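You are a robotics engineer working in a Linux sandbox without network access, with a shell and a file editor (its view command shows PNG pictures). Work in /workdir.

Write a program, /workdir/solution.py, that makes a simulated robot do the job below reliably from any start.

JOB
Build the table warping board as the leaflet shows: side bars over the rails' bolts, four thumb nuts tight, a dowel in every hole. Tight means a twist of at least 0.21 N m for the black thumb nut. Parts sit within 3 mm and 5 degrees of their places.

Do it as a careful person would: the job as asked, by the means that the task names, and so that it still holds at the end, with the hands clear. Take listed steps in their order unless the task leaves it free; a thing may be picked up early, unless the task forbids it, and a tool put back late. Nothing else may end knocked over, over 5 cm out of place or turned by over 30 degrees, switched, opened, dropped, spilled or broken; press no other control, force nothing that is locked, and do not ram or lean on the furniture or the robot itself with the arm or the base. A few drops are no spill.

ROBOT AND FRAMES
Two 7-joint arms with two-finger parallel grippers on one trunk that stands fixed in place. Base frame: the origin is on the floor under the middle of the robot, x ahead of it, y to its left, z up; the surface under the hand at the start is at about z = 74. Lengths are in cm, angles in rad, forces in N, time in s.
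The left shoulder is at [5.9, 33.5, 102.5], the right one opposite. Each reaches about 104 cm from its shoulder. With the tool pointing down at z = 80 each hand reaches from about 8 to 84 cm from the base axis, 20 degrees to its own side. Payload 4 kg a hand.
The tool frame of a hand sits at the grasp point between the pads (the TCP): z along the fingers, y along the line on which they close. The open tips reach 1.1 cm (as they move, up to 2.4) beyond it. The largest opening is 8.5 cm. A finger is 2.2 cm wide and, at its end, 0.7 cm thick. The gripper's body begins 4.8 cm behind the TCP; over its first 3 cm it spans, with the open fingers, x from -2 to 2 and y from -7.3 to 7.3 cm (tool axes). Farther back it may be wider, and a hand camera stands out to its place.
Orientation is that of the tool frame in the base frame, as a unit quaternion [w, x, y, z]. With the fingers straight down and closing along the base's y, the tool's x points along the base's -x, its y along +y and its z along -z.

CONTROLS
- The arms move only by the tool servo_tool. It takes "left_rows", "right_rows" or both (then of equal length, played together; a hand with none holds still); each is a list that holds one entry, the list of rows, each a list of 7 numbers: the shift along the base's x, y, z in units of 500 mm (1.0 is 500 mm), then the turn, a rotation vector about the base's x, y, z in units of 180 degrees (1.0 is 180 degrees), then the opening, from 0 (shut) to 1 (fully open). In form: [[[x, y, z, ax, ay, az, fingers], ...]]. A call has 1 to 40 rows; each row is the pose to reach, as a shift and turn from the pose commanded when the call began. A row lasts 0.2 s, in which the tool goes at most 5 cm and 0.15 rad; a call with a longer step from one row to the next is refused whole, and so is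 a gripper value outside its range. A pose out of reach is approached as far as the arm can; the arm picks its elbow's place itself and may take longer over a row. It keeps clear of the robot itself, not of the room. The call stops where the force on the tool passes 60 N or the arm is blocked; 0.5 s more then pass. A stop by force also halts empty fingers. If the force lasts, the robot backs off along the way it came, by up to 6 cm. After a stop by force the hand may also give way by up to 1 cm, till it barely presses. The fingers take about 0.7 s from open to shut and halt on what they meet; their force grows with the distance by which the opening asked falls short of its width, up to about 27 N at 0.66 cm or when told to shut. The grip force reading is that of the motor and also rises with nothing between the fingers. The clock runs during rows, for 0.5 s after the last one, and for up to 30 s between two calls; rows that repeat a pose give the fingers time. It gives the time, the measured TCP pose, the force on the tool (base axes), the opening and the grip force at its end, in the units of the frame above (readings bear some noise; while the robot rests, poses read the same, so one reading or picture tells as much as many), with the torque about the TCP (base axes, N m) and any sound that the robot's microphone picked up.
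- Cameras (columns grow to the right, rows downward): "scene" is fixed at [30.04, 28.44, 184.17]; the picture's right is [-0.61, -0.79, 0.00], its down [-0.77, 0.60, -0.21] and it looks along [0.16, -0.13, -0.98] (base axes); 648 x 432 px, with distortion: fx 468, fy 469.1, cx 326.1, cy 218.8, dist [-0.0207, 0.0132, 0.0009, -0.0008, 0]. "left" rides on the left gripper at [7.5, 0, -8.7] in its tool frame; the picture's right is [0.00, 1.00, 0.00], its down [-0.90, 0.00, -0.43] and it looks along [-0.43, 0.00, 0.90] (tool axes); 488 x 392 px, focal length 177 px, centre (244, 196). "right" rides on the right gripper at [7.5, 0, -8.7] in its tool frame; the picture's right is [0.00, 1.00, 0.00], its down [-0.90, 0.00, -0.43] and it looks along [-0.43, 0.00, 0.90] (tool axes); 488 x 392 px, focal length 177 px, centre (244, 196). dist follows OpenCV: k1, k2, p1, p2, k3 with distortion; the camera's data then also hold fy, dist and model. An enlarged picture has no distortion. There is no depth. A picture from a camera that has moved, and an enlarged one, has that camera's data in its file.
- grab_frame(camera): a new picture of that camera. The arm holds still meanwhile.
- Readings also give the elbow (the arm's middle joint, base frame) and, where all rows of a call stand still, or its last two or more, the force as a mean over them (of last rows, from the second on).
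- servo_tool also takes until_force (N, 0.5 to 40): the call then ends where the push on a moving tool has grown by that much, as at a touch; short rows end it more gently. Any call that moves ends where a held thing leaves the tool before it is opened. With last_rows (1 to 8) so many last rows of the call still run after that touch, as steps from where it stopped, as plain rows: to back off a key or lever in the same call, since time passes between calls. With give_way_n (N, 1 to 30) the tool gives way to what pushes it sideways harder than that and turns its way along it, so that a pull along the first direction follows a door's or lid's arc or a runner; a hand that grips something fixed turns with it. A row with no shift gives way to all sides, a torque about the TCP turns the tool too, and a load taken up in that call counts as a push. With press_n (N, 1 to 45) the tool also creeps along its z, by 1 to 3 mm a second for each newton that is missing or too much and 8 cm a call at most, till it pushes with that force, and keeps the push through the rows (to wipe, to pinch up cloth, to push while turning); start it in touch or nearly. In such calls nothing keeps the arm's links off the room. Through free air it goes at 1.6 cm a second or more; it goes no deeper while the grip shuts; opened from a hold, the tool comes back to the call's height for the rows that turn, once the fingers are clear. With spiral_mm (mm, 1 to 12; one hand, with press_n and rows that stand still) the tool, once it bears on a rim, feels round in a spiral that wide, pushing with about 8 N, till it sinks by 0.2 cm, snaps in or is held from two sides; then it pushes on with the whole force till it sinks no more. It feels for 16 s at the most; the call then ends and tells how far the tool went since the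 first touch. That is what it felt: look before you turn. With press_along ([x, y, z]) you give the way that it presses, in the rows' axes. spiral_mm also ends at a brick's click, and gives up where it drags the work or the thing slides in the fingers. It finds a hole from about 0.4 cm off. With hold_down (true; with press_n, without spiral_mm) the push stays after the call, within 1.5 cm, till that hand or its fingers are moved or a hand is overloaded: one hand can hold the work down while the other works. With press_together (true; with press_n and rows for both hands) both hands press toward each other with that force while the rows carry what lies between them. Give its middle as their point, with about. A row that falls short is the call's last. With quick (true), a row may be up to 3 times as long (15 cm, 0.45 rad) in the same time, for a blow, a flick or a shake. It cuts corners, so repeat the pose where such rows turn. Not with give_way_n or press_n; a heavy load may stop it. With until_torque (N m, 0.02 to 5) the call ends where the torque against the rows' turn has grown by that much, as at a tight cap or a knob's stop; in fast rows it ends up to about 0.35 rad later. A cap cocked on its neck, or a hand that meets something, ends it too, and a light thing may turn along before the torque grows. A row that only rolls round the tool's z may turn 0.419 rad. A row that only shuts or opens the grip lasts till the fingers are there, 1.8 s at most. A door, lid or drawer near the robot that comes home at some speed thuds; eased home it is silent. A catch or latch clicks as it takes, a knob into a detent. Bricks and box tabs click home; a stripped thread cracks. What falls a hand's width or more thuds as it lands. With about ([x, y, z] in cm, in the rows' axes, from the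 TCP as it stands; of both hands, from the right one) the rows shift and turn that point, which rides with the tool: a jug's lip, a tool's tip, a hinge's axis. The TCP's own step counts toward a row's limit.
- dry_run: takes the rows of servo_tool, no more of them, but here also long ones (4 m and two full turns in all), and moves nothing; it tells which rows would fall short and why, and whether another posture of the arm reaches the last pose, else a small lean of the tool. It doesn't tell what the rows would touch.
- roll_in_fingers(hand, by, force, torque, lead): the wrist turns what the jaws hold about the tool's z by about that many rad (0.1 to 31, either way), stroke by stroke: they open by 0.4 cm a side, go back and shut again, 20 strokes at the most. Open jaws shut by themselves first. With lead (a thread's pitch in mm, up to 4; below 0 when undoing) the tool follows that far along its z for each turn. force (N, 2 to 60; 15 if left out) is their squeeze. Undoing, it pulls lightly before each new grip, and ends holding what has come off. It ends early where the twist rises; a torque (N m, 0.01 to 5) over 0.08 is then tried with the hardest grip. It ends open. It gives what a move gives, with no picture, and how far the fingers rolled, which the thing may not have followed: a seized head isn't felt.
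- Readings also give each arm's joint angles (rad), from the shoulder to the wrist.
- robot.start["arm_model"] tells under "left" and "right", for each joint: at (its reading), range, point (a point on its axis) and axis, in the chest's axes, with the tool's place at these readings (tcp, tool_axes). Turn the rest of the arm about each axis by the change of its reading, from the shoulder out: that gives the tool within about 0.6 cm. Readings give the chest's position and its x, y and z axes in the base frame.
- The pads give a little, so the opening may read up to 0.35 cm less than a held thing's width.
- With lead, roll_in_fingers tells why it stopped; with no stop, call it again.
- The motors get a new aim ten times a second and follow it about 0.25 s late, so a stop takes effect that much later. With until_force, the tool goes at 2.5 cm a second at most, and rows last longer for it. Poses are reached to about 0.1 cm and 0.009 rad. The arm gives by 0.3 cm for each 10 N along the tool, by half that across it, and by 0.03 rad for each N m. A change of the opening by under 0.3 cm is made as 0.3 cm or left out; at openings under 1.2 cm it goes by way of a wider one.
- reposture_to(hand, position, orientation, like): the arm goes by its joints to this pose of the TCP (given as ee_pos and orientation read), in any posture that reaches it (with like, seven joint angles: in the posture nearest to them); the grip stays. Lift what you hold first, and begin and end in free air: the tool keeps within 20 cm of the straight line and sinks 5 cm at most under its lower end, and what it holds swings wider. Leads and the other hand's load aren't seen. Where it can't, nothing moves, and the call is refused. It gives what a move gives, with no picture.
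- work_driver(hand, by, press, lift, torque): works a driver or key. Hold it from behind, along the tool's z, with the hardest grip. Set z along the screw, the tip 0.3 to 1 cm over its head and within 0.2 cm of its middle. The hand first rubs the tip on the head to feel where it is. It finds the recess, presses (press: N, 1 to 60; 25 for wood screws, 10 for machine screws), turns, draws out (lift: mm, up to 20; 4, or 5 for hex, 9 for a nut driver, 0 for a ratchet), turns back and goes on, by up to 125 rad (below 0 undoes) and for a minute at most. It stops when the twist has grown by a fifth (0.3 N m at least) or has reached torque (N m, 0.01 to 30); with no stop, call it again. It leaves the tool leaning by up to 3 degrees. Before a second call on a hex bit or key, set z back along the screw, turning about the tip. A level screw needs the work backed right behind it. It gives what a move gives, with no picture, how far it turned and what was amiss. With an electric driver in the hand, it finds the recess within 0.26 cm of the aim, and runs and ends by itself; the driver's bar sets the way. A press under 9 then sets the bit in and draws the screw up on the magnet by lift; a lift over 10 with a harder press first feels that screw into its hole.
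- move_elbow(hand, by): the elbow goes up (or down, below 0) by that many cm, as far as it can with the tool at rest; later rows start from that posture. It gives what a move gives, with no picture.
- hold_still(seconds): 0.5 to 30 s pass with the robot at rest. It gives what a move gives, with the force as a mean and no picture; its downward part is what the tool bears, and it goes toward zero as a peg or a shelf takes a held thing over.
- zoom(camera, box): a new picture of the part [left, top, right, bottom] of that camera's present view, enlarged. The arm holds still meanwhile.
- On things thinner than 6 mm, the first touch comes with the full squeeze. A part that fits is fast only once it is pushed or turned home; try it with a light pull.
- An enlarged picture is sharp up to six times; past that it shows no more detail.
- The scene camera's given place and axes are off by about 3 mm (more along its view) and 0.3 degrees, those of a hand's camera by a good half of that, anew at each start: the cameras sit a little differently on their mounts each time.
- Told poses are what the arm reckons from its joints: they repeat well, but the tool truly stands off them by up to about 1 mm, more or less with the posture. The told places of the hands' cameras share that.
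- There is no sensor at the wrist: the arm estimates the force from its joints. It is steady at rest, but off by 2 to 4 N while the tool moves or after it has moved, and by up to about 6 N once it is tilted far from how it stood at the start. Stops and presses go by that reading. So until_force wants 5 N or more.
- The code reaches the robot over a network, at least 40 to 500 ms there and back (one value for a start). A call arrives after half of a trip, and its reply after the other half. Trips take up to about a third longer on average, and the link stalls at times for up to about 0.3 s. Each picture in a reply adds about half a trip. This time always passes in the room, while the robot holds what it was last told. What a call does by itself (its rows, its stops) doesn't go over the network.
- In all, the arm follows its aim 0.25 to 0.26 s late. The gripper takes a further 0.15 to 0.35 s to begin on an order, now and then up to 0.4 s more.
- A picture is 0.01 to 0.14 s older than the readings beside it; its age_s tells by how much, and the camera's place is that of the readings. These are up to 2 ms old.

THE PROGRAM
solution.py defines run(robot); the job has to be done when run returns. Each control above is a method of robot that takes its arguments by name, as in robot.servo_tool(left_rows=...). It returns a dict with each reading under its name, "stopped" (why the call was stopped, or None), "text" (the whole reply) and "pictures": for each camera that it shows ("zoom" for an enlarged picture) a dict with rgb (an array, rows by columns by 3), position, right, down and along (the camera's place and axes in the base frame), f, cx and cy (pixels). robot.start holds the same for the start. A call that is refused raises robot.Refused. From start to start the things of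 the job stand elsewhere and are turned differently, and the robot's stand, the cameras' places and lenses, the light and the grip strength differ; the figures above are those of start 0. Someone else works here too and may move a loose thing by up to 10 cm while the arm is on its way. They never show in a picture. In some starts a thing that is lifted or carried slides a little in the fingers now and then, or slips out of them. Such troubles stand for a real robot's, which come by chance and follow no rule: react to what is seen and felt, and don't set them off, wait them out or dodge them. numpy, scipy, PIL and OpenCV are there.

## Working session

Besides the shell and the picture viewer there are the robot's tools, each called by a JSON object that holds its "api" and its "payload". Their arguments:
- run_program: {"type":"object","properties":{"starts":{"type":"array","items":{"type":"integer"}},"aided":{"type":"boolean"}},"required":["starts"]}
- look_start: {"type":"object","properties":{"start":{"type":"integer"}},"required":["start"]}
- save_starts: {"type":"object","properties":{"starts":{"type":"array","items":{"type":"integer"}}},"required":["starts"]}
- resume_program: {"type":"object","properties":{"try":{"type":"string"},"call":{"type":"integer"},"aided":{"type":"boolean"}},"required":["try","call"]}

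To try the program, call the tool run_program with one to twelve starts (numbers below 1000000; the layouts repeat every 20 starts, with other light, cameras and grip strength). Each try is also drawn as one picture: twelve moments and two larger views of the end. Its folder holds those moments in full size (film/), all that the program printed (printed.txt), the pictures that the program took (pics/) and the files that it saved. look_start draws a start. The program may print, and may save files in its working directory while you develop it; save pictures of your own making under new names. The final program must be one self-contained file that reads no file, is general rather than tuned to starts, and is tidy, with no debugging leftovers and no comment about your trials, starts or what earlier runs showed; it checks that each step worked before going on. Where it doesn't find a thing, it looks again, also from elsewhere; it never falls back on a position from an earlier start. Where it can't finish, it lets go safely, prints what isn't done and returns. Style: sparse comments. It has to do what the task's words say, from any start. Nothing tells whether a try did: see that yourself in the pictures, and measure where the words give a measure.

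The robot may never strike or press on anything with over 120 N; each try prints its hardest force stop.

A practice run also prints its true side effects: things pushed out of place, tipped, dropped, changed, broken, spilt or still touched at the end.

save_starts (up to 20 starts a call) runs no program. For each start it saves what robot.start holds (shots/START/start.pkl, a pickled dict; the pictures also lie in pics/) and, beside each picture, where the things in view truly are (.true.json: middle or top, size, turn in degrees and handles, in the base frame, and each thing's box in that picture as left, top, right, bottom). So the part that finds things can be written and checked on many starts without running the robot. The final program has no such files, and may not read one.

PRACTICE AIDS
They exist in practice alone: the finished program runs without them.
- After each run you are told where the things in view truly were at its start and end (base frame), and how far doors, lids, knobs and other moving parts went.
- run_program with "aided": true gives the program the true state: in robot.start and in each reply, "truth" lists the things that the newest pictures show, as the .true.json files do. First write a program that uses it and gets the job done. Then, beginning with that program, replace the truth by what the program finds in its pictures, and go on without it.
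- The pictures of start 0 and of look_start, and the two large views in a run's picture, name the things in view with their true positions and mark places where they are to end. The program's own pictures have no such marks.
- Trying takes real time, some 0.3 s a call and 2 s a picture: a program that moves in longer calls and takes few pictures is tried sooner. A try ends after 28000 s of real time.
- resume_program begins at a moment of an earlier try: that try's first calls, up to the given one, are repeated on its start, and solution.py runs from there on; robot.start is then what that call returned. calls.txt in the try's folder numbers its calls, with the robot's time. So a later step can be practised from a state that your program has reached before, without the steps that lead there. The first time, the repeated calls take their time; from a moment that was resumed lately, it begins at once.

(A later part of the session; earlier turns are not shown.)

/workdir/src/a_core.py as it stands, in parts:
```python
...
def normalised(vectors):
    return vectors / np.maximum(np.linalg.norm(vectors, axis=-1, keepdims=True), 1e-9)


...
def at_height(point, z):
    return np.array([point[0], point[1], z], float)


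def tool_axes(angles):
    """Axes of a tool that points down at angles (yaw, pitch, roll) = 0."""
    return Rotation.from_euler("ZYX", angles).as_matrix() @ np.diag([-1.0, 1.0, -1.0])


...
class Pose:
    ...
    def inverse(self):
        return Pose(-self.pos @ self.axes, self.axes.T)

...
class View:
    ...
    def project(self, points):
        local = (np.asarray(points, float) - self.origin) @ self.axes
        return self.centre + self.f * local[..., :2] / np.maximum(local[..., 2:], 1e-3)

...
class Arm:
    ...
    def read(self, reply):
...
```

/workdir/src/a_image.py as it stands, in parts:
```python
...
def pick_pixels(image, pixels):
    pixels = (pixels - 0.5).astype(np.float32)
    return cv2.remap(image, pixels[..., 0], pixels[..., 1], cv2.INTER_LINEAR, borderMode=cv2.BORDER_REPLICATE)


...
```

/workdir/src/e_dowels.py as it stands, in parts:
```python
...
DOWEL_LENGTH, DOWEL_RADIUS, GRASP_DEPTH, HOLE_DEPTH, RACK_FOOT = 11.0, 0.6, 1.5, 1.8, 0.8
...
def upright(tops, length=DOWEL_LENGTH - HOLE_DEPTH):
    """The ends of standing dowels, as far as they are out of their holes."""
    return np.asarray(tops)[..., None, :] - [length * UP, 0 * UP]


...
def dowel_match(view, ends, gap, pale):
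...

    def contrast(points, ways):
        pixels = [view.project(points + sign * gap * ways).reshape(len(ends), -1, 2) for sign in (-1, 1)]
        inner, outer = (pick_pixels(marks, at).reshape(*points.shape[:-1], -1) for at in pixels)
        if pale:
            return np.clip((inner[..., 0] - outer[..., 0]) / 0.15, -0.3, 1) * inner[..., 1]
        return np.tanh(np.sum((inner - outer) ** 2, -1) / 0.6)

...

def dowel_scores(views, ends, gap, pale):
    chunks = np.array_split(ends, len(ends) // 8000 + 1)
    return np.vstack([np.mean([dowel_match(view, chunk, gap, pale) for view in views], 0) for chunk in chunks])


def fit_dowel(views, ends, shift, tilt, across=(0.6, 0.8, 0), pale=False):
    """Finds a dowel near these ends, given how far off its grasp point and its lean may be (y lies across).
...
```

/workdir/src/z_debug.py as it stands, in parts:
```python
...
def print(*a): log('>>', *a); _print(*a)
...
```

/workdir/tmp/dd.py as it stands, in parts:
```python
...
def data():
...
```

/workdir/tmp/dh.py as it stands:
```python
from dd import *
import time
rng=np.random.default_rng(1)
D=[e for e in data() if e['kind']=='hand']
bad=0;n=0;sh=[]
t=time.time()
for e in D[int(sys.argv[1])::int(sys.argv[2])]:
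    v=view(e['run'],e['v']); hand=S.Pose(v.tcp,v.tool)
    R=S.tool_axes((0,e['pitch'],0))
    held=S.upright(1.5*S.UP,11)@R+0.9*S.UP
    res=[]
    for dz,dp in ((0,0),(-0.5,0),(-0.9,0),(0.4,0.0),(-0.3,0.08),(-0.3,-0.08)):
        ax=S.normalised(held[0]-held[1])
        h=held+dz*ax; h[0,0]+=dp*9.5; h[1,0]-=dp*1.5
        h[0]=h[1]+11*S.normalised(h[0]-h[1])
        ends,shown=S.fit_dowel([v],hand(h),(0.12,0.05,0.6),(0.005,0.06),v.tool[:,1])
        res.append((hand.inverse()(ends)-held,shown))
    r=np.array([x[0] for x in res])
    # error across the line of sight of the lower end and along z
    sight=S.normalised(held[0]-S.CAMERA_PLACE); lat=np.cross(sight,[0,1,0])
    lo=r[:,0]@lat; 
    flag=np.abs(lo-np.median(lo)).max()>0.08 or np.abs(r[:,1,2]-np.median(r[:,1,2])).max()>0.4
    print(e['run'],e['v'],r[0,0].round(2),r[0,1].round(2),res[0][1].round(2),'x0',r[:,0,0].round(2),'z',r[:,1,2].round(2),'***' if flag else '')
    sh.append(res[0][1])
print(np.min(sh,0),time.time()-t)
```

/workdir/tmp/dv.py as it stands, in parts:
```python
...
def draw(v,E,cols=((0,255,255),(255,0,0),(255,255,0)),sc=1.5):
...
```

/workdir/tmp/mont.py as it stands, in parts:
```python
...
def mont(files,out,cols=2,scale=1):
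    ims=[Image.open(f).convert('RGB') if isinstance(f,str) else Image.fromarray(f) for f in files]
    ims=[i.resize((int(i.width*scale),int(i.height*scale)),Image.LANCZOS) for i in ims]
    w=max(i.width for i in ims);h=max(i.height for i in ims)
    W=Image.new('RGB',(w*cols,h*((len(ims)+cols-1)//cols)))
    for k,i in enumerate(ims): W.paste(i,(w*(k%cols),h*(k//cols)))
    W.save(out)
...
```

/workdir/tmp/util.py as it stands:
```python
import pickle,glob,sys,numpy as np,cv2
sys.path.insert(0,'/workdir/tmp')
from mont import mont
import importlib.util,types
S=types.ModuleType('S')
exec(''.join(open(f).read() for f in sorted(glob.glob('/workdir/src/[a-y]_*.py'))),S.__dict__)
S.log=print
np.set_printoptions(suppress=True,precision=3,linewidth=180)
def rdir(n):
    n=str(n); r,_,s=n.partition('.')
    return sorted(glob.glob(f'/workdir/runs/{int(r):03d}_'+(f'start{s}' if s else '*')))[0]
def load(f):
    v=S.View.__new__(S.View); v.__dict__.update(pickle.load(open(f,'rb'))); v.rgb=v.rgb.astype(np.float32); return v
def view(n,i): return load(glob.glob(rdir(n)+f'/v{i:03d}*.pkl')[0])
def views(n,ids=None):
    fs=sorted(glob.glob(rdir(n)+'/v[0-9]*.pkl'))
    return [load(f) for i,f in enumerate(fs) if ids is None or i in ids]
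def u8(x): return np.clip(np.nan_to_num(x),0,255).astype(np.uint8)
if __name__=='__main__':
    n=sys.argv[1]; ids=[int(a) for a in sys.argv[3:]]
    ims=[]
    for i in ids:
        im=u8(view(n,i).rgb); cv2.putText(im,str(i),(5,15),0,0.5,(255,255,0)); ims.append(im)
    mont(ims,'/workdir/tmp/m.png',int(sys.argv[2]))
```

View /workdir/tmp/m.png

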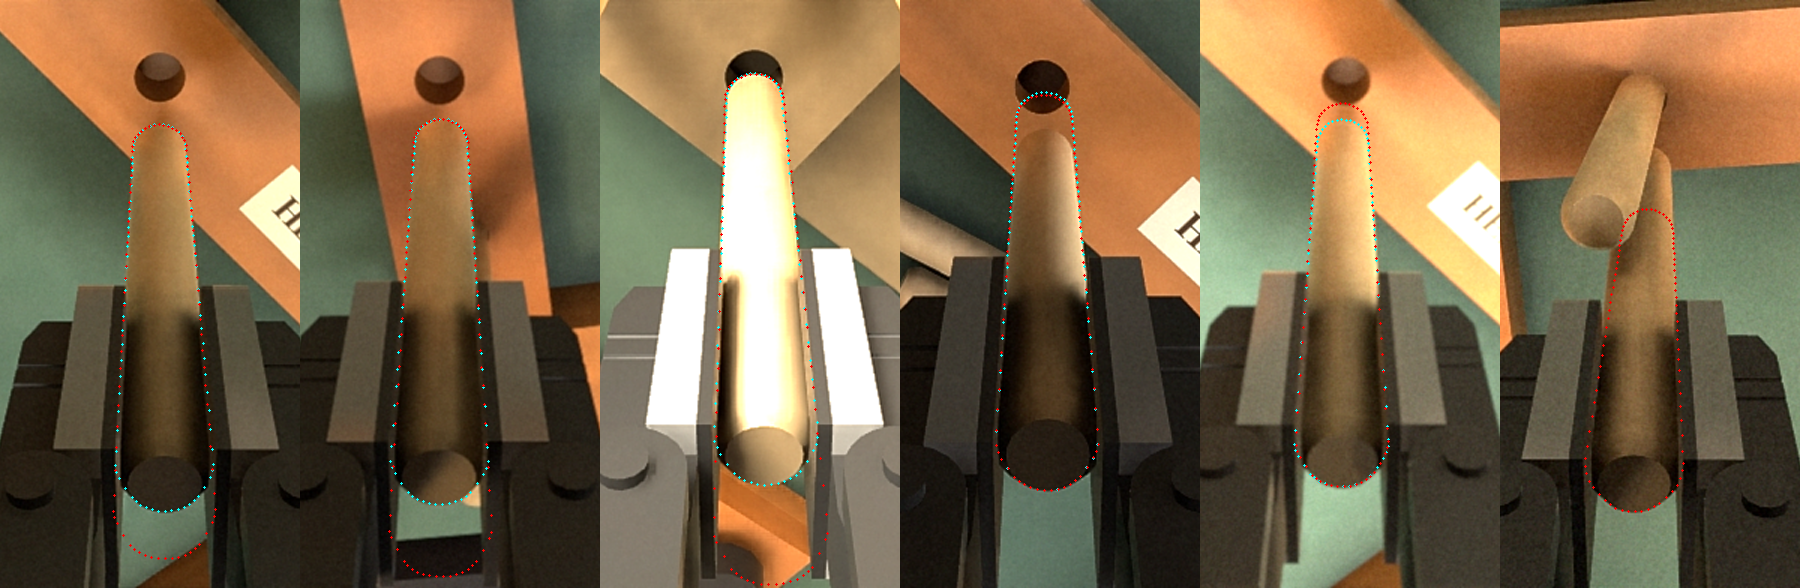

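```bash
cd /workdir && python3 - <<'EOF'
s=open('src/e_dowels.py').read()
a=s.index('    def contrast(points, ways):'); b=s.index('def dowel_scores')
new='''    def marks_at(points):
        return pick_pixels(marks, view.project(points).reshape(len(ends), -1, 2)).reshape(*points.shape[:-1], -1)

    def contrast(points, ways):
        inner, outer = marks_at(points - gap * ways), marks_at(points + gap * ways)
        if pale:
            return np.clip((inner[..., 0] - outer[..., 0]) / 0.15, -0.3, 1) * inner[..., 1]
        return np.tanh(np.sum((inner - outer) ** 2, -1) / 0.6)

    axes, sights = normalised(ends - ends[:, ::-1]), normalised(ends - view.origin)
    across = normalised(np.cross(axes[:, :1], sights[:, :1]))
    spine = np.linspace(ends[:, 0], ends[:, 1], 14, axis=1)[:, 1:-1]
    sides = np.minimum(*(contrast(spine + DOWEL_RADIUS * way, way) for way in (across, -across)))
    slant = np.sum(axes * sights, -1, keepdims=True)
    along, slant, across = normalised(axes - slant * sights)[:, :, None], np.abs(slant)[..., None], across[:, None]
    cos, sin = (wave(np.linspace(-1, 1, 7))[:, None] for wave in (np.cos, np.sin))
    rims = ends[:, :, None] + 0.48 * (cos * slant * along + sin * across)
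    tips = contrast(rims, normalised(cos * along + sin * slant * across)).mean(2)
    if not pale:
        odd = marks_at(rims[:, :, 3:4] - along * [[0.25], [0.5], [0.75]]) - np.median(marks_at(spine), 1)[:, None, None]
        tips *= np.exp(-np.sum(odd[..., 1:] ** 2, -1).max(2) / 6)
    return np.c_[sides.mean(1), tips]


'''
s=s[:a]+new+s[b:]
open('src/e_dowels.py','w').write(s)
EOF
cd tmp; (python3 dh.py 0 2 > o0.txt &  python3 dh.py 1 2 > o1.txt; wait); cat o0.txt o1.txt | grep '\*\*\*\|^\[' | cut -c1-190;  cat o0.txt o1.txt | awk -F'[][]' '{print $6}' | sort -k2 -n | head -12
```

```text
26.13 113 [-0.26  0.02  0.7 ] [0.25 0.01 0.72] [0.94 0.69 0.98] x0 [-0.26 -0.02 -0.02 -0.27 -0.02 -0.02] z [0.72 0.09 0.08 0.73 0.09 0.09] ***
27.1 116 [ 0.01 -0.01 -0.04] [ 0.09  0.02 -0.04] [0.99 0.81 0.82] x0 [ 0.01  0.01  0.01 -0.26  0.01  0.02] z [-0.04 -0.04 -0.05  0.69 -0.04 -0.05] ***
27.1 138 [-0.21 -0.01  0.61] [0.36 0.03 0.63] [0.98 0.74 0.97] x0 [-0.21 -0.21  0.05 -0.2   0.04 -0.2 ] z [ 0.63  0.62 -0.06  0.6  -0.03  0.61] ***
27.10 127 [ 0.05  0.   -0.06] [ 0.03  0.04 -0.06] [1.   0.72 0.85] x0 [ 0.05  0.05  0.06 -0.19  0.03  0.04] z [-0.06 -0.07 -0.08  0.58 -0.01 -0.03] ***
27.3 108 [ 0.1   0.01 -0.13] [ 0.13  0.01 -0.13] [0.99 0.87 0.96] x0 [ 0.1   0.11  0.12 -0.19  0.11  0.11] z [-0.13 -0.16 -0.16  0.64 -0.15 -0.14] ***
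27.4 123 [ 0.03 -0.    0.26] [-0.16 -0.04  0.23] [0.98 0.84 0.96] x0 [ 0.03  0.02  0.02  0.    0.02 -0.33] z [0.23 0.23 0.23 0.28 0.23 0.18] ***
27.4 139 [-0.19 -0.    0.64] [ 0.33 -0.    0.73] [0.98 0.64 0.99] x0 [-0.19  0.15 -0.39 -0.2  -0.18 -0.91] z [ 0.73 -0.11  0.12  0.74  0.71  1.16] ***
27.6 100 [ 0.05 -0.01 -0.09] [ 0.06  0.01 -0.09] [0.99 0.81 0.92] x0 [ 0.05  0.05  0.05 -0.22  0.05  0.05] z [-0.09 -0.1  -0.11  0.62 -0.09 -0.11] ***
27.9 139 [-0.28  0.01  0.4 ] [-0.36 -0.01  0.38] [0.9  0.19 0.91] x0 [-0.28 -0.2  -0.27 -0.81 -0.25 -0.21] z [0.38 0.43 0.37 0.23 0.35 0.43] ***
28.11 199 [-1.74  0.07 -0.11] [ 0.18 -0.07  0.06] [0.99 0.64 0.97] x0 [-1.74 -1.21 -1.84 -1.21  1.4  -1.98] z [0.06 0.23 0.01 0.22 0.46 0.08] ***
28.11 260 [-0.48  0.04  0.36] [-0.1  -0.05  0.36] [0.81 0.37 0.97] x0 [-0.48 -0.55 -1.08 -1.07 -1.06 -1.08] z [0.36 0.37 0.26 0.27 0.25 0.29] ***
28.15 129 [ 0.1  -0.03  0.02] [-0.05  0.05  0.02] [1.   0.96 0.96] x0 [ 0.1   0.1   0.11 -0.17  0.1   0.11] z [0.02 0.02 0.   0.73 0.02 0.01] ***
28.15 184 [-0.2  -0.01  0.74] [0.23 0.04 0.75] [1.   0.86 0.98] x0 [-0.2   0.05  0.05 -0.21  0.05 -1.06] z [0.75 0.12 0.11 0.78 0.12 0.56] ***
28.15 484 [-0.17 -0.05  0.6 ] [0.14 0.05 0.6 ] [0.99 0.84 0.71] x0 [-0.17 -0.18  0.07 -0.21  0.27 -0.18] z [ 0.6   0.6  -0.02  0.71  0.91  0.61] ***
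[0.811 0.192 0.709] 24.61742663383484
24.5 156 [-0.03 -0.01  0.2 ] [-0.08 -0.05  0.2 ] [1.   0.77 0.89] x0 [-0.03 -0.03  0.25 -0.03 -0.03 -0.03] z [ 0.2   0.18 -0.56  0.19  0.19  0.19] ***
24.5 162 [ 0.01 -0.02 -0.03] [ 0.02 -0.06 -0.03] [1.   0.86 0.88] x0 [ 0.01  0.01  0.02 -0.26  0.02  0.02] z [-0.03 -0.03 -0.06  0.66 -0.05 -0.05] ***
24.5 174 [-0.02  0.03  0.15] [-0.   -0.01  0.15] [0.98 0.85 0.94] x0 [-0.02 -0.01 -0.01 -0.02 -0.01 -0.54] z [ 0.15  0.13  0.12  0.16  0.13 -0.03] ***
27.10 114 [-0.34  0.02  0.64] [0.21 0.   0.66] [1.   0.75 0.96] x0 [-0.34 -0.32 -0.07 -0.34 -0.08 -0.35] z [ 0.66  0.59 -0.05  0.63 -0.04  0.66] ***
27.3 127 [ 0.07 -0.02  0.05] [-0.1   0.04  0.05] [1.   0.8  0.92] x0 [ 0.07  0.07  0.07 -0.22  0.07  0.06] z [0.05 0.04 0.05 0.78 0.03 0.08] ***
27.3 141 [-0.16 -0.02 -0.34] [-0.   -0.05 -0.31] [0.99 0.81 0.85] x0 [-0.16 -0.17 -0.16 -0.53 -0.17 -0.17] z [-0.31 -0.29 -0.31  0.55 -0.29 -0.3 ] ***
27.9 116 [-0.24 -0.01  0.56] [ 0.28 -0.01  0.57] [1.   0.75 0.95] x0 [-0.24 -0.24  0.01 -0.25  0.02 -0.26] z [ 0.57  0.56 -0.09  0.6  -0.1   0.61] ***
28.12 97 [ 0.   -0.06  0.05] [-0.09  0.02  0.05] [0.97 0.98 0.98] x0 [ 0.    0.01  0.01 -0.25  0.01  0.01] z [0.05 0.02 0.03 0.68 0.03 0.03] ***
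28.15 112 [-0.2  -0.    0.77] [0.21 0.04 0.78] [0.99 0.93 0.99] x0 [-0.2   0.07  0.07 -0.21  0.07  0.07] z [0.78 0.08 0.08 0.82 0.08 0.09] ***
28.15 309 [ 0.04 -0.02  0.05] [-0.06  0.05  0.05] [1.   0.9  0.92] x0 [ 0.04  0.04  0.05 -0.23  0.05  0.04] z [0.05 0.04 0.02 0.74 0.04 0.05] ***
28.15 547 [ 0.13  0.   -0.07] [ 0.12  0.03 -0.07] [0.99 0.94 0.96] x0 [ 0.13  0.13  0.13 -0.13  0.66  0.13] z [-0.07 -0.08 -0.09  0.62  0.22 -0.08] ***
[0.718 0.37  0.784] 24.203809022903442


0.9  0.19 0.91
0.81 0.37 0.97
1.   0.37 0.91
0.92 0.41 0.91
1.   0.45 0.97
1.   0.58 0.91
1.   0.63 0.9 
0.98 0.64 0.99
0.99 0.64 0.97
1.   0.66 0.97
```

```bash
cd /workdir && python3 - <<'EOF'
s=open('src/e_dowels.py').read()
a=s.index('        odd = marks_at'); b=s.index('    return np.c_[sides.mean(1), tips]')
new='''        beyond = marks_at(rims[:, :, 3:4] + along * [[0.3], [-0.25], [-0.5], [-0.75]])
        odd = np.sum((beyond - np.median(marks_at(spine), 1)[:, None, None])[..., 1:] ** 2, -1)
        alike = 1 / (1 + (odd / 3) ** 2)
        tips *= alike[..., 1:].min(2) * (1 - 0.35 * alike[..., 0])
'''
s=s[:a]+new+s[b:]
open('src/e_dowels.py','w').write(s)
EOF
cd tmp; (python3 dh.py 0 2 > o0.txt &  python3 dh.py 1 2 > o1.txt; wait); cat o0.txt o1.txt | grep '\*\*\*\|^\[' | cut -c1-190;  cat o0.txt o1.txt | awk -F'[][]' '{print $6}' | sort -k2 -n | head -12
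```

```text
24.5 171 [-0.01  0.04  0.01] [ 0.01 -0.01  0.01] [0.99 0.81 0.65] x0 [-0.01 -0.01  0.34 -0.02 -0.01 -0.01] z [ 0.01  0.   -0.88  0.02 -0.   -0.  ] ***
27.4 139 [ 0.13 -0.   -0.07] [ 0.08  0.   -0.08] [0.95 0.55 0.56] x0 [ 0.13  0.15  0.16 -0.2   0.14  0.17] z [-0.08 -0.11 -0.14  0.75 -0.09 -0.17] ***
27.9 139 [-0.09 -0.05 -1.3 ] [ 0.17  0.02 -1.21] [0.92 0.48 0.7 ] x0 [-0.09 -0.09  0.25 -0.2   0.37  0.22] z [-1.21 -1.18 -0.95  0.39 -0.86 -0.87] ***
28.11 199 [-0.87  0.05  0.23] [-0.05 -0.06  0.26] [0.87 0.32 0.95] x0 [-0.87 -0.89 -0.88 -1.21  1.37 -1.98] z [0.26 0.26 0.24 0.22 0.46 0.08] ***
28.11 260 [-0.21  0.03  0.4 ] [-0.14 -0.06  0.4 ] [0.76 0.31 0.96] x0 [-0.21 -0.2  -1.44 -1.06 -1.07 -1.16] z [0.4  0.38 0.2  0.26 0.26 0.26] ***
[0.756 0.309 0.565] 29.549208402633667
27.3 141 [-0.35 -0.02  0.06] [ 0.02 -0.03  0.13] [0.99 0.72 0.31] x0 [-0.35 -0.43 -0.16 -0.5  -0.16 -0.17] z [ 0.13  0.3  -0.31  0.47 -0.31 -0.29] ***
[0.718 0.316 0.312] 30.352698802947998


0.76 0.31 0.96
0.87 0.32 0.95
1.   0.32 0.74
1.   0.38 0.77
1.   0.43 0.95
0.93 0.46 0.94
1.   0.47 0.77
0.92 0.48 0.7 
0.95 0.55 0.56
1.   0.55 0.82
```

```bash
cd /workdir/tmp && cat > dv2.py <<'EOF'
from dv import *
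D={(e['run'],e['v']):e for e in data()}
ims=[]
for run,i in (('27.9',139),('27.3',141),('27.4',139),('24.5',171),('27.9',135),('27.1',135)):
    e=D[run,i]; v=view(run,i); hand=S.Pose(v.tcp,v.tool); held=S.upright(1.5*S.UP,11)@S.tool_axes((0,e['pitch'],0))+0.9*S.UP
    ends,sh=S.fit_dowel([v],hand(held),(0.12,0.05,0.6),(0.005,0.06),v.tool[:,1]); print(e['pitch'],sh,e['line'],hand.inverse()(ends)-held)
    ims.append(draw(v,[ends,hand(held)])[:,216:516])
mont(ims,'/workdir/tmp/m.png',6)
EOF
python3 dv2.py
cat > ds.py <<'EOF'
from dd import *
kind=sys.argv[1]
for e in [e for e in data() if e['kind']==kind]:
    v=view(e['run'],e['v'])
    if kind=='rack':
        top=e['top']; ends,sh=S.fit_dowel([v],S.upright(top),(0.3,0.3,0.03),0.05)
        g,gs=S.fit_dowel([v],S.upright(top+[2.25,2.25,0]),(0.3,0.3,0.03),0.05)
    else:
        hand=S.Pose(v.tcp,v.tool); top=S.at_height(hand((S.upright(1.5*S.UP,11)@S.tool_axes((0,e['pitch'],0))+0.9*S.UP)[1]),85.65)
        ends,sh=S.fit_dowel([v],S.upright(top),0.15,0.02)
        g,gs=S.fit_dowel([v],S.upright(top+2.2*v.tool[:,1]*[1,1,0]),0.15,0.02)
    d=ends-S.upright(top)
    print(e['run'],e['v'],d[1].round(2),(d[0]-d[1]).round(2)[:2],sh.round(2),'ghost',gs.round(2),'***' if np.abs(d).max()>0.4 or sh.min()<0.4 or gs[0]>0.4 else '')
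EOF
(python3 ds.py rack > o0.txt &  python3 ds.py stands > o1.txt; wait); grep '\*\*\*' o0.txt; echo; cat o1.txt
```

```text
0.3000220984178253 [0.919 0.477 0.699] in hand [ 0.04 -0.01 -0.39] [ 0.27  0.02 10.6 ] [0.9  0.62 1.  ] [[-0.088 -0.047 -1.296]
 [ 0.17   0.025 -1.212]]
0.1499237827463129 [0.995 0.722 0.332] in hand [ 0.32 -0.02  0.28] [ 0.16  0.   11.28] [0.97 0.83 1.  ] [[-0.344 -0.022  0.045]
 [ 0.034 -0.033  0.109]]
0.1499237827463129 [0.953 0.554 0.565] in hand [-0.07  0.01  0.1 ] [-0.1  -0.02 11.1 ] [0.96 0.71 1.  ] [[ 0.135 -0.004 -0.067]
 [ 0.076  0.005 -0.076]]
0.0 [0.992 0.809 0.65 ] in hand [0.05 0.02 0.  ] [-0.02 -0.   11.  ] [0.97 0.83 1.  ] [[-0.014  0.037  0.006]
 [ 0.007 -0.006  0.006]]
0.1499237827463129 [0.928 0.735 0.957] in hand [-0.28  0.01 -0.25] [ 0.23 -0.02 10.74] [0.93 0.68 1.  ] [[ 0.185  0.014  0.314]
 [-0.325 -0.008  0.249]]
0.0 [0.957 0.679 0.811] in hand [ 0.86  0.05 -0.01] [-0.04  0.01 10.95] [0.99 0.83 0.98] [[-0.587  0.036 -0.601]
 [-0.074  0.034 -0.589]]
24.5 140 [-0.22 -0.16  0.  ] [ 0.  -0.1] [1.   0.26 0.67] ghost [0.03 0.23 0.49] ***
24.5 143 [-0.05 -0.1  -0.01] [-0.07 -0.02] [1.   0.23 0.73] ghost [0.07 0.03 0.64] ***
24.5 146 [-0.13  0.01  0.01] [-0.02 -0.07] [1.   0.3  0.65] ghost [0.23 0.01 0.47] ***
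24.5 149 [-0.02 -0.07  0.01] [-0.15 -0.03] [0.86 0.15 0.76] ghost [0.59 0.19 0.33] ***
24.5 152 [-0.02  0.03 -0.01] [-0.   -0.07] [1.   0.26 0.7 ] ghost [0.76 0.3  0.23] ***
24.5 155 [-0.01 -0.07 -0.  ] [ 0.01 -0.08] [1.   0.24 0.64] ghost [0.2  0.03 0.47] ***
24.5 158 [-0.07  0.13  0.  ] [ 0.05 -0.13] [1.   0.35 0.65] ghost [0.04 0.11 0.77] ***
24.5 161 [-0.04 -0.04  0.01] [-0.04 -0.01] [1.   0.27 0.66] ghost [0.54 0.06 0.23] ***
24.5 164 [-0.06  0.09  0.01] [-0.26 -0.09] [0.78 0.1  0.61] ghost [0.88 0.1  0.38] ***
24.5 167 [-0.14  0.16  0.02] [-0.28 -0.19] [0.79 0.07 0.65] ghost [0.59 0.17 0.34] ***
24.5 170 [-0.09  0.13  0.01] [-0.41 -0.29] [0.64 0.11 0.63] ghost [0.52 0.12 0.25] ***
24.5 173 [-0.08  0.11 -0.01] [-0.01  0.02] [0.82 0.08 0.62] ghost [0.82 0.11 0.19] ***
26.13 106 [-0.17  0.11  0.02] [ 0.08 -0.1 ] [0.84 0.27 0.9 ] ghost [0.11 0.69 0.01] ***
26.13 109 [-0.25  0.11  0.01] [ 0.09 -0.13] [0.88 0.24 0.92] ghost [0.09 0.56 0.01] ***
26.13 112 [-0.16  0.11  0.02] [-0.1  -0.05] [0.7  0.05 0.58] ghost [0.21 0.14 0.19] ***
26.13 115 [-0.16  0.13  0.02] [-0.16 -0.07] [0.8  0.03 0.64] ghost [0.52 0.13 0.29] ***
26.13 118 [-0.24  0.04 -0.  ] [ 0.11 -0.15] [0.98 0.26 0.66] ghost [0.04 0.01 0.68] ***
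26.13 121 [-0.16  0.01  0.  ] [ 0.05 -0.08] [0.97 0.22 0.65] ghost [0.3  0.15 0.67] ***
26.13 124 [-0.25  0.06 -0.01] [ 0.07 -0.15] [0.9  0.26 0.65] ghost [0.   0.09 0.45] ***
26.13 129 [-0.26  0.15 -0.01] [ 0.09 -0.15] [0.96 0.3  0.65] ghost [0.01 0.26 0.45] ***
26.13 132 [-0.19  0.03 -0.01] [ 0.09 -0.12] [0.99 0.24 0.65] ghost [0.01 0.26 0.54] ***
26.13 135 [-0.32  0.06 -0.01] [0.19 0.07] [0.84 0.26 0.37] ghost [0.01 0.26 0.27] ***
26.13 139 [-0.17  0.19 -0.02] [-0.63 -1.23] [0.93 0.6  0.31] ghost [0.24 0.16 0.29] ***
26.13 143 [-0.11  0.07 -0.02] [-0.64 -1.24] [0.92 0.6  0.3 ] ghost [0.38 0.2  0.36] ***
26.13 147 [-0.11  0.11 -0.03] [-0.66 -1.24] [0.93 0.6  0.33] ghost [0.31 0.12 0.19] ***
26.13 151 [-0.1   0.02 -0.03] [-0.66 -1.24] [0.92 0.6  0.3 ] ghost [0.36 0.22 0.32] ***
26.13 155 [-0.13  0.06 -0.02] [-0.65 -1.24] [0.92 0.58 0.31] ghost [0.35 0.23 0.38] ***
27.1 99 [0.03 0.   0.01] [-0.16 -0.01] [0.48 0.04 0.59] ghost [0.74 0.01 0.11] ***
27.1 102 [-0.08 -0.   -0.01] [-0.78 -0.38] [0.18 0.04 0.63] ghost [0.78 0.01 0.33] ***
27.1 105 [-0.1   0.01  0.01] [-0.09  0.  ] [0.59 0.04 0.55] ghost [0.32 0.08 0.07] ***
27.1 108 [-0.24  0.08  0.02] [-0.04  0.04] [0.76 0.08 0.5 ] ghost [0.74 0.16 0.31] ***
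27.1 111 [-0.19  0.08 -0.01] [ 0.02 -0.01] [0.97 0.14 0.65] ghost [0.02 0.01 0.67] ***
27.1 115 [-0.01 -0.06 -0.02] [-0.07  0.1 ] [0.98 0.1  0.65] ghost [0.12 0.35 0.28] ***
27.1 118 [-0.21  0.   -0.01] [0.17 0.09] [0.79 0.18 0.41] ghost [0.24 0.24 0.43] ***
27.1 122 [-0.13  0.02  0.02] [-0.25 -0.02] [0.73 0.05 0.55] ghost [0.42 0.14 0.31] ***
27.1 126 [0.06 0.03 0.01] [-0.84 -0.21] [0.54 0.23 0.53] ghost [0.44 0.24 0.22] ***
27.1 130 [ 0.36  0.18 -0.03] [-0.49 -0.05] [0.79 0.19 0.12] ghost [0.11 0.22 0.37] ***
27.1 134 [ 0.51  0.2  -0.03] [-0.63 -0.08] [0.83 0.3  0.34] ghost [0.38 0.11 0.3 ] ***
27.1 137 [-0.02  0.05  0.01] [-0.15  0.03] [0.57 0.06 0.43] ghost [0.07 0.22 0.01] ***
27.10 103 [-0.15  0.05 -0.  ] [ 0.07 -0.06] [0.92 0.27 0.87] ghost [0.   0.55 0.9 ] ***
27.10 106 [-0.19  0.04 -0.  ] [-0.19  0.3 ] [1.   0.28 0.92] ghost [0.02 0.69 0.  ] ***
27.10 109 [-0.18  0.04  0.01] [0.12 0.09] [0.85 0.15 0.63] ghost [0.28 0.16 0.22] ***
27.10 113 [-0.03  0.05  0.02] [-0.18 -0.07] [0.73 0.13 0.65] ghost [0.44 0.17 0.21] ***
27.10 116 [-0.2   0.12  0.01] [-0.06 -0.03] [0.9  0.13 0.65] ghost [0.15 0.15 0.24] ***
27.10 119 [-0.21 -0.02 -0.02] [ 0.07 -0.08] [0.98 0.26 0.65] ghost [0.   0.   0.67] ***
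27.10 122 [-0.36  0.05 -0.01] [-0.12  0.24] [0.92 0.3  0.65] ghost [0.   0.18 0.7 ] ***
27.10 126 [-0.34  0.04 -0.  ] [ 0.09 -0.12] [0.98 0.24 0.65] ghost [0.  0.2 0.7] ***
27.10 129 [-0.13 -0.07 -0.02] [-0.29  0.48] [0.99 0.2  0.66] ghost [0.01 0.24 0.5 ] ***
27.10 132 [-0.27 -0.01 -0.01] [-0.17  0.39] [0.95 0.24 0.66] ghost [0.01 0.23 0.48] ***
27.10 135 [-0.1   0.01 -0.02] [0.44 0.14] [0.83 0.17 0.49] ghost [0.54 0.15 0.19] ***
27.10 139 [-0.14 -0.    0.  ] [-0.15 -0.04] [0.89 0.25 0.51] ghost [0.08 0.26 0.16] ***
27.2 112 [-0.11  0.1  -0.  ] [ 0.02 -0.05] [0.96 0.23 0.9 ] ghost [0.02 0.12 0.7 ] ***
27.2 115 [-0.11  0.13  0.01] [ 0.01 -0.04] [0.98 0.13 0.92] ghost [0.04 0.66 0.  ] ***
27.2 118 [-0.09  0.1   0.01] [ 0.05 -0.1 ] [0.94 0.19 0.93] ghost [0.03 0.59 0.  ] ***
27.2 122 [-0.07  0.03 -0.01] [-0.03  0.01] [0.99 0.21 0.65] ghost [0.37 0.14 0.57] ***
27.2 126 [-0.14  0.17 -0.02] [ 0.09 -0.14] [0.99 0.24 0.65] ghost [0.01 0.   0.66] ***
27.2 130 [-0.19  0.16 -0.01] [ 0.05 -0.12] [0.95 0.27 0.65] ghost [0.01 0.01 0.69] ***
27.2 133 [-0.21  0.03  0.01] [0.14 0.1 ] [0.8  0.05 0.6 ] ghost [0.69 0.07 0.33] ***
27.2 137 [-0.23  0.02  0.02] [-0.62 -0.33] [0.65 0.15 0.6 ] ghost [0.71 0.07 0.27] ***
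27.2 141 [-0.08  0.07 -0.  ] [-0.89 -0.47] [0.57 0.17 0.59] ghost [0.73 0.11 0.23] ***
27.2 144 [-0.31  0.05 -0.02] [ 0.07 -0.17] [0.98 0.25 0.66] ghost [0.01 0.11 0.56] ***
27.2 147 [-0.13  0.05 -0.01] [-0.03 -0.  ] [0.99 0.2  0.66] ghost [0.   0.21 0.63] ***
27.2 150 [-0.18  0.1  -0.02] [ 0.07 -0.13] [1.   0.23 0.66] ghost [0.01 0.24 0.6 ] ***
27.3 107 [-0.07  0.06 -0.  ] [ 0.1  -0.09] [0.71 0.4  0.91] ghost [0.01 0.55 0.86] ***
27.3 113 [-0.09  0.04  0.02] [0.   0.02] [0.32 0.43 0.95] ghost [0.03 0.67 0.  ] ***
27.3 116 [-0.07  0.09  0.03] [-0.06 -0.04] [0.86 0.1  0.52] ghost [0.47 0.15 0.17] ***
27.3 120 [-0.05  0.07  0.03] [-0.07 -0.04] [0.86 0.08 0.53] ghost [0.2  0.15 0.16] ***
27.3 123 [-0.13  0.01 -0.03] [ 0.1  -0.11] [0.85 0.52 0.65] ghost [0.41 0.15 0.69] ***
27.3 129 [-0.23  0.07  0.  ] [-0.08  0.12] [0.33 0.41 0.65] ghost [0.   0.26 0.48] ***
27.3 133 [-0.3   0.07 -0.01] [ 0.12 -0.14] [0.34 0.65 0.65] ghost [0.03 0.2  0.34] ***
27.3 143 [-0.07  0.07  0.01] [ 0.03 -0.03] [0.71 0.21 0.21] ghost [0.34 0.22 0.21] ***
27.4 110 [-0.1   0.28  0.01] [ 0.08 -0.18] [1.   0.33 0.88] ghost [0.2  0.53 0.45] ***
27.4 118 [-0.09  0.23  0.  ] [ 0.05 -0.17] [1.   0.35 0.65] ghost [0.05 0.06 0.6 ] ***
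27.4 135 [-0.25  0.06  0.03] [-0.16 -0.05] [0.73 0.19 0.65] ghost [0.08 0.21 0.36] ***
27.6 99 [-0.03 -0.02  0.02] [-0.02  0.01] [1.   0.13 0.86] ghost [0.01 0.7  0.01] ***
27.6 102 [0.02 0.01 0.01] [ 0.09 -0.14] [1.   0.13 0.9 ] ghost [0.01 0.57 0.01] ***
27.6 105 [ 1.39  0.17 -0.01] [-0.28 -0.1 ] [0.   0.01 0.67] ghost [0.01 0.01 0.7 ] ***
27.6 109 [ 1.4   0.18 -0.01] [-0.29 -0.06] [0.01 0.01 0.67] ghost [0.01 0.01 0.7 ] ***
27.6 113 [ 1.44  0.16 -0.01] [-0.3  -0.06] [0.01 0.01 0.67] ghost [0.01 0.01 0.75] ***
27.6 117 [ 1.43  0.23 -0.01] [-0.3  -0.07] [0.01 0.01 0.67] ghost [0.01 0.01 0.73] ***
27.6 121 [ 1.38  0.07 -0.01] [-0.29 -0.04] [0.01 0.01 0.67] ghost [0.01 0.01 0.69] ***
27.6 125 [ 1.42  0.26 -0.01] [-0.3  -0.08] [0.01 0.01 0.67] ghost [0.01 0.   0.76] ***
27.6 129 [ 1.43  0.08 -0.01] [-0.3  -0.04] [0.01 0.01 0.67] ghost [0.01 0.   0.69] ***
27.6 133 [ 1.37  0.12 -0.01] [-0.29 -0.05] [0.01 0.01 0.67] ghost [0.01 0.01 0.73] ***
27.6 137 [ 1.42  0.22 -0.01] [-0.29 -0.07] [0.   0.01 0.67] ghost [0.01 0.01 0.75] ***
27.6 141 [ 1.41  0.11 -0.01] [-0.29 -0.04] [0.01 0.01 0.67] ghost [0.01 0.   0.69] ***
27.9 109 [-0.18  0.07  0.02] [ 0.04 -0.04] [1.   0.34 0.9 ] ghost [0.02 0.55 0.  ] ***
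27.9 112 [-0.15  0.05 -0.01] [ 0.1  -0.11] [1.   0.24 0.65] ghost [0.03 0.16 0.55] ***
27.9 115 [-0.07  0.1  -0.  ] [-1.06 -0.46] [0.51 0.2  0.65] ghost [0.33 0.07 0.23] ***
27.9 145 [ 0.    0.05 -0.01] [0.   0.02] [0.86 0.65 0.64] ghost [0.52 0.65 0.  ] ***

24.5 142 [0.06 0.08 0.06] [-0.   -0.02] [0.99 0.87 0.96] ghost [0.03 0.01 0.11] 
24.5 145 [0.14 0.05 0.09] [ 0.01 -0.03] [0.97 0.91 0.97] ghost [0.02 0.   0.5 ] 
24.5 148 [0.16 0.07 0.11] [-0.03 -0.02] [0.92 0.79 0.97] ghost [0.02 0.   0.61] 
24.5 151 [ 0.01  0.02 -0.02] [0.07 0.17] [0.99 0.41 0.93] ghost [0.01 0.05 0.59] 
24.5 154 [-0.15  0.07 -0.12] [ 0.16 -0.03] [0.99 0.27 0.84] ghost [0.04 0.25 0.57] ***
24.5 157 [-0.1   0.02 -0.1 ] [ 0.15 -0.02] [0.99 0.49 0.73] ghost [0.03 0.3  0.57] 
24.5 160 [-0.04  0.11 -0.06] [ 0.13 -0.01] [0.99 0.4  0.78] ghost [0.05 0.2  0.63] ***
24.5 163 [-0.02  0.13 -0.02] [ 0.15 -0.  ] [1.   0.48 0.74] ghost [0.07 0.23 0.  ] 
24.5 166 [ 0.09  0.09 -0.04] [0.1  0.12] [0.96 0.51 0.96] ghost [0.01 0.71 0.94] 
24.5 169 [-0.05  0.02  0.01] [0.1  0.13] [0.99 0.42 0.96] ghost [0.01 0.72 0.82] 
24.5 172 [-0.03 -0.02 -0.03] [0.09 0.13] [1.   0.4  0.97] ghost [0.01 0.72 0.69] ***
24.5 175 [-0.04  0.05 -0.03] [0.07 0.13] [0.99 0.41 0.96] ghost [0.02 0.   0.61] 
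26.13 108 [0.04 0.05 0.14] [-0.   -0.01] [0.98 0.74 0.96] ghost [0.01 0.   0.57] 
26.13 111 [0.03 0.01 0.13] [-0.02 -0.01] [0.95 0.73 0.96] ghost [0.01 0.   0.57] 
26.13 114 [-0.02 -0.    0.07] [0.06 0.12] [0.97 0.43 0.97] ghost [0.06 0.36 0.24] 
26.13 117 [-0.06 -0.05  0.01] [0.08 0.16] [0.97 0.37 0.74] ghost [0.03 0.19 0.47] ***
26.13 120 [0.08 0.01 0.17] [ 0.08 -0.  ] [0.99 0.32 0.75] ghost [0.94 0.07 0.09] ***
26.13 123 [0.03 0.   0.12] [ 0.13 -0.01] [0.99 0.33 0.65] ghost [0.05 0.05 0.72] ***
26.13 131 [ 0.07 -0.05  0.09] [ 0.15 -0.01] [1.   0.43 0.57] ghost [0.04 0.11 0.76] 
26.13 134 [-0.05  0.02  0.06] [ 0.15 -0.01] [0.99 0.33 0.56] ghost [0.62 0.16 0.31] ***
27.1 101 [ 0.04 -0.01  0.02] [0.1  0.16] [0.93 0.55 0.96] ghost [0.02 0.37 0.05] 
27.1 104 [ 0.11 -0.1  -0.05] [0.09 0.15] [0.98 0.51 0.97] ghost [0.01 0.38 0.14] 
27.1 107 [ 0.1  -0.03  0.04] [0.1  0.14] [0.97 0.36 0.97] ghost [0.01 0.5  0.35] ***
27.1 110 [ 0.01 -0.05  0.07] [0.1 0.2] [0.91 0.25 0.96] ghost [0.01 0.19 0.52] ***
27.1 117 [-0.02 -0.07 -0.03] [ 0.16 -0.01] [1.   0.36 0.83] ghost [1.   0.01 0.22] ***
27.1 136 [0.05 0.02 0.04] [0.04 0.13] [0.97 0.63 0.92] ghost [0.01 0.   0.63] 
27.1 139 [0.07 0.06 0.01] [-0.    0.04] [0.98 0.53 0.91] ghost [0.01 0.   0.64] 
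27.10 105 [-0.06 -0.01  0.05] [ 0.04 -0.  ] [0.97 0.71 0.96] ghost [0.01 0.   0.61] 
27.10 108 [ 0.05 -0.04  0.03] [0.01 0.01] [0.95 0.72 0.96] ghost [0.01 0.   0.61] 
27.10 115 [-0.09 -0.1   0.02] [0.1  0.12] [0.97 0.49 0.97] ghost [0.09 0.38 0.25] 
27.10 118 [-0.09 -0.14  0.  ] [0.1  0.19] [0.92 0.47 0.82] ghost [0.02 0.19 0.54] 
27.10 121 [-0.   -0.01  0.09] [ 0.15 -0.  ] [0.95 0.32 0.73] ghost [0.76 0.01 0.44] ***
27.10 128 [ 0.05 -0.04  0.09] [0.15 0.01] [0.97 0.34 0.8 ] ghost [0.03 0.1  0.83] ***
27.10 131 [-0.07 -0.01  0.08] [0.16 0.01] [0.93 0.45 0.72] ghost [0.2  0.01 0.4 ] 
27.10 134 [-0.17 -0.03  0.01] [0.19 0.  ] [0.98 0.51 0.65] ghost [0.86 0.19 0.92] ***
27.2 114 [-0.15  0.02  0.03] [ 0.09 -0.03] [0.95 0.85 0.96] ghost [0.02 0.   0.46] 
27.2 117 [-0.02  0.11  0.02] [ 0.03 -0.02] [0.97 0.88 0.96] ghost [0.01 0.   0.61] 
27.2 132 [-0.06  0.09  0.04] [ 0.   -0.01] [0.93 0.88 0.97] ghost [0.02 0.   0.68] 
27.2 143 [-0.07 -0.02  0.11] [0.1 0.2] [0.97 0.42 0.91] ghost [0.01 0.18 0.64] 
27.2 146 [-0.11  0.05  0.03] [ 0.18 -0.01] [1.   0.44 0.84] ghost [0.07 0.29 0.  ] 
27.2 149 [-0.13 -0.   -0.  ] [0.19 0.01] [1.   0.33 0.5 ] ghost [0.06 0.21 0.7 ] ***
27.2 152 [-0.23  0.05 -0.01] [ 0.18 -0.  ] [1.   0.47 0.51] ghost [0.05 0.32 0.71] 
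27.3 109 [ 0.08 -0.04  0.06] [-0.  0.] [0.96 0.83 0.97] ghost [0.01 0.   0.64] 
27.3 112 [ 0.07 -0.06 -0.02] [-0.    0.01] [0.92 0.78 0.96] ghost [0.01 0.   0.5 ] 
27.3 115 [-0.1   0.03  0.03] [-0.01  0.  ] [0.96 0.79 0.97] ghost [0.01 0.   0.58] 
27.3 122 [-0.03  0.12  0.14] [0.13 0.13] [0.91 0.47 0.96] ghost [0.03 0.26 0.85] 
27.3 125 [-0.29  0.05 -0.13] [0.16 0.01] [1.   0.43 0.75] ghost [0.02 0.06 0.54] 
27.3 128 [-0.14 -0.02 -0.09] [0.17 0.01] [1.   0.47 0.71] ghost [0.03 0.12 0.51] 
27.3 139 [-0.06  0.06  0.06] [ 0.14 -0.  ] [1.  0.4 0.8] ghost [0.05 0.04 0.55] 
27.3 142 [-0.11  0.01  0.14] [ 0.02 -0.01] [1.   0.63 0.85] ghost [0.02 0.   0.57] 
27.4 124 [0.03 0.18 0.22] [-0.03 -0.07] [0.96 0.85 0.95] ghost [0.01 0.03 0.2 ] 
27.4 131 [-0.25  0.16  0.28] [-0.03 -0.08] [1.   0.87 0.95] ghost [0.03 0.   0.27] 
27.4 134 [0.09 0.06 0.11] [0.08 0.07] [0.85 0.27 0.62] ghost [0.17 0.29 0.04] ***
27.4 137 [-0.06 -0.03  0.11] [0.12 0.16] [0.98 0.45 0.89] ghost [0.01 0.29 0.73] 
27.4 140 [0.05 0.01 0.11] [0.08 0.14] [0.99 0.41 0.81] ghost [0.03 0.   0.42] 
27.4 151 [-0.05 -0.08  0.17] [0.04 0.07] [1.   0.52 0.87] ghost [0.25 0.01 0.29] 
27.6 101 [ 0.02 -0.04  0.16] [-0.02 -0.01] [0.98 0.74 0.95] ghost [0.01 0.   0.61] 
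27.6 104 [ 0.15 -0.04  0.11] [-0.02  0.  ] [0.91 0.76 0.96] ghost [0.01 0.   0.61] 
27.9 108 [0.04 0.02 0.11] [-0.    0.01] [0.99 0.82 0.94] ghost [0.01 0.   0.12] 
27.9 111 [ 0.06 -0.06  0.07] [0.   0.01] [0.99 0.83 0.93] ghost [0.   0.   0.58] 
27.9 114 [ 0.04 -0.    0.11] [0.01 0.  ] [0.99 0.85 0.92] ghost [0.01 0.   0.58] 
27.9 117 [-0.04  0.07  0.07] [0.13 0.18] [0.94 0.42 0.93] ghost [0.01 0.27 0.9 ] 
27.9 137 [-0.58 -0.01  0.23] [0.05 0.01] [0.96 0.64 0.68] ghost [0.23 0.04 0.56] ***
27.9 140 [-0.14 -0.15  0.03] [0.05 0.1 ] [1.   0.46 0.82] ghost [0.17 0.01 0.31] 
```

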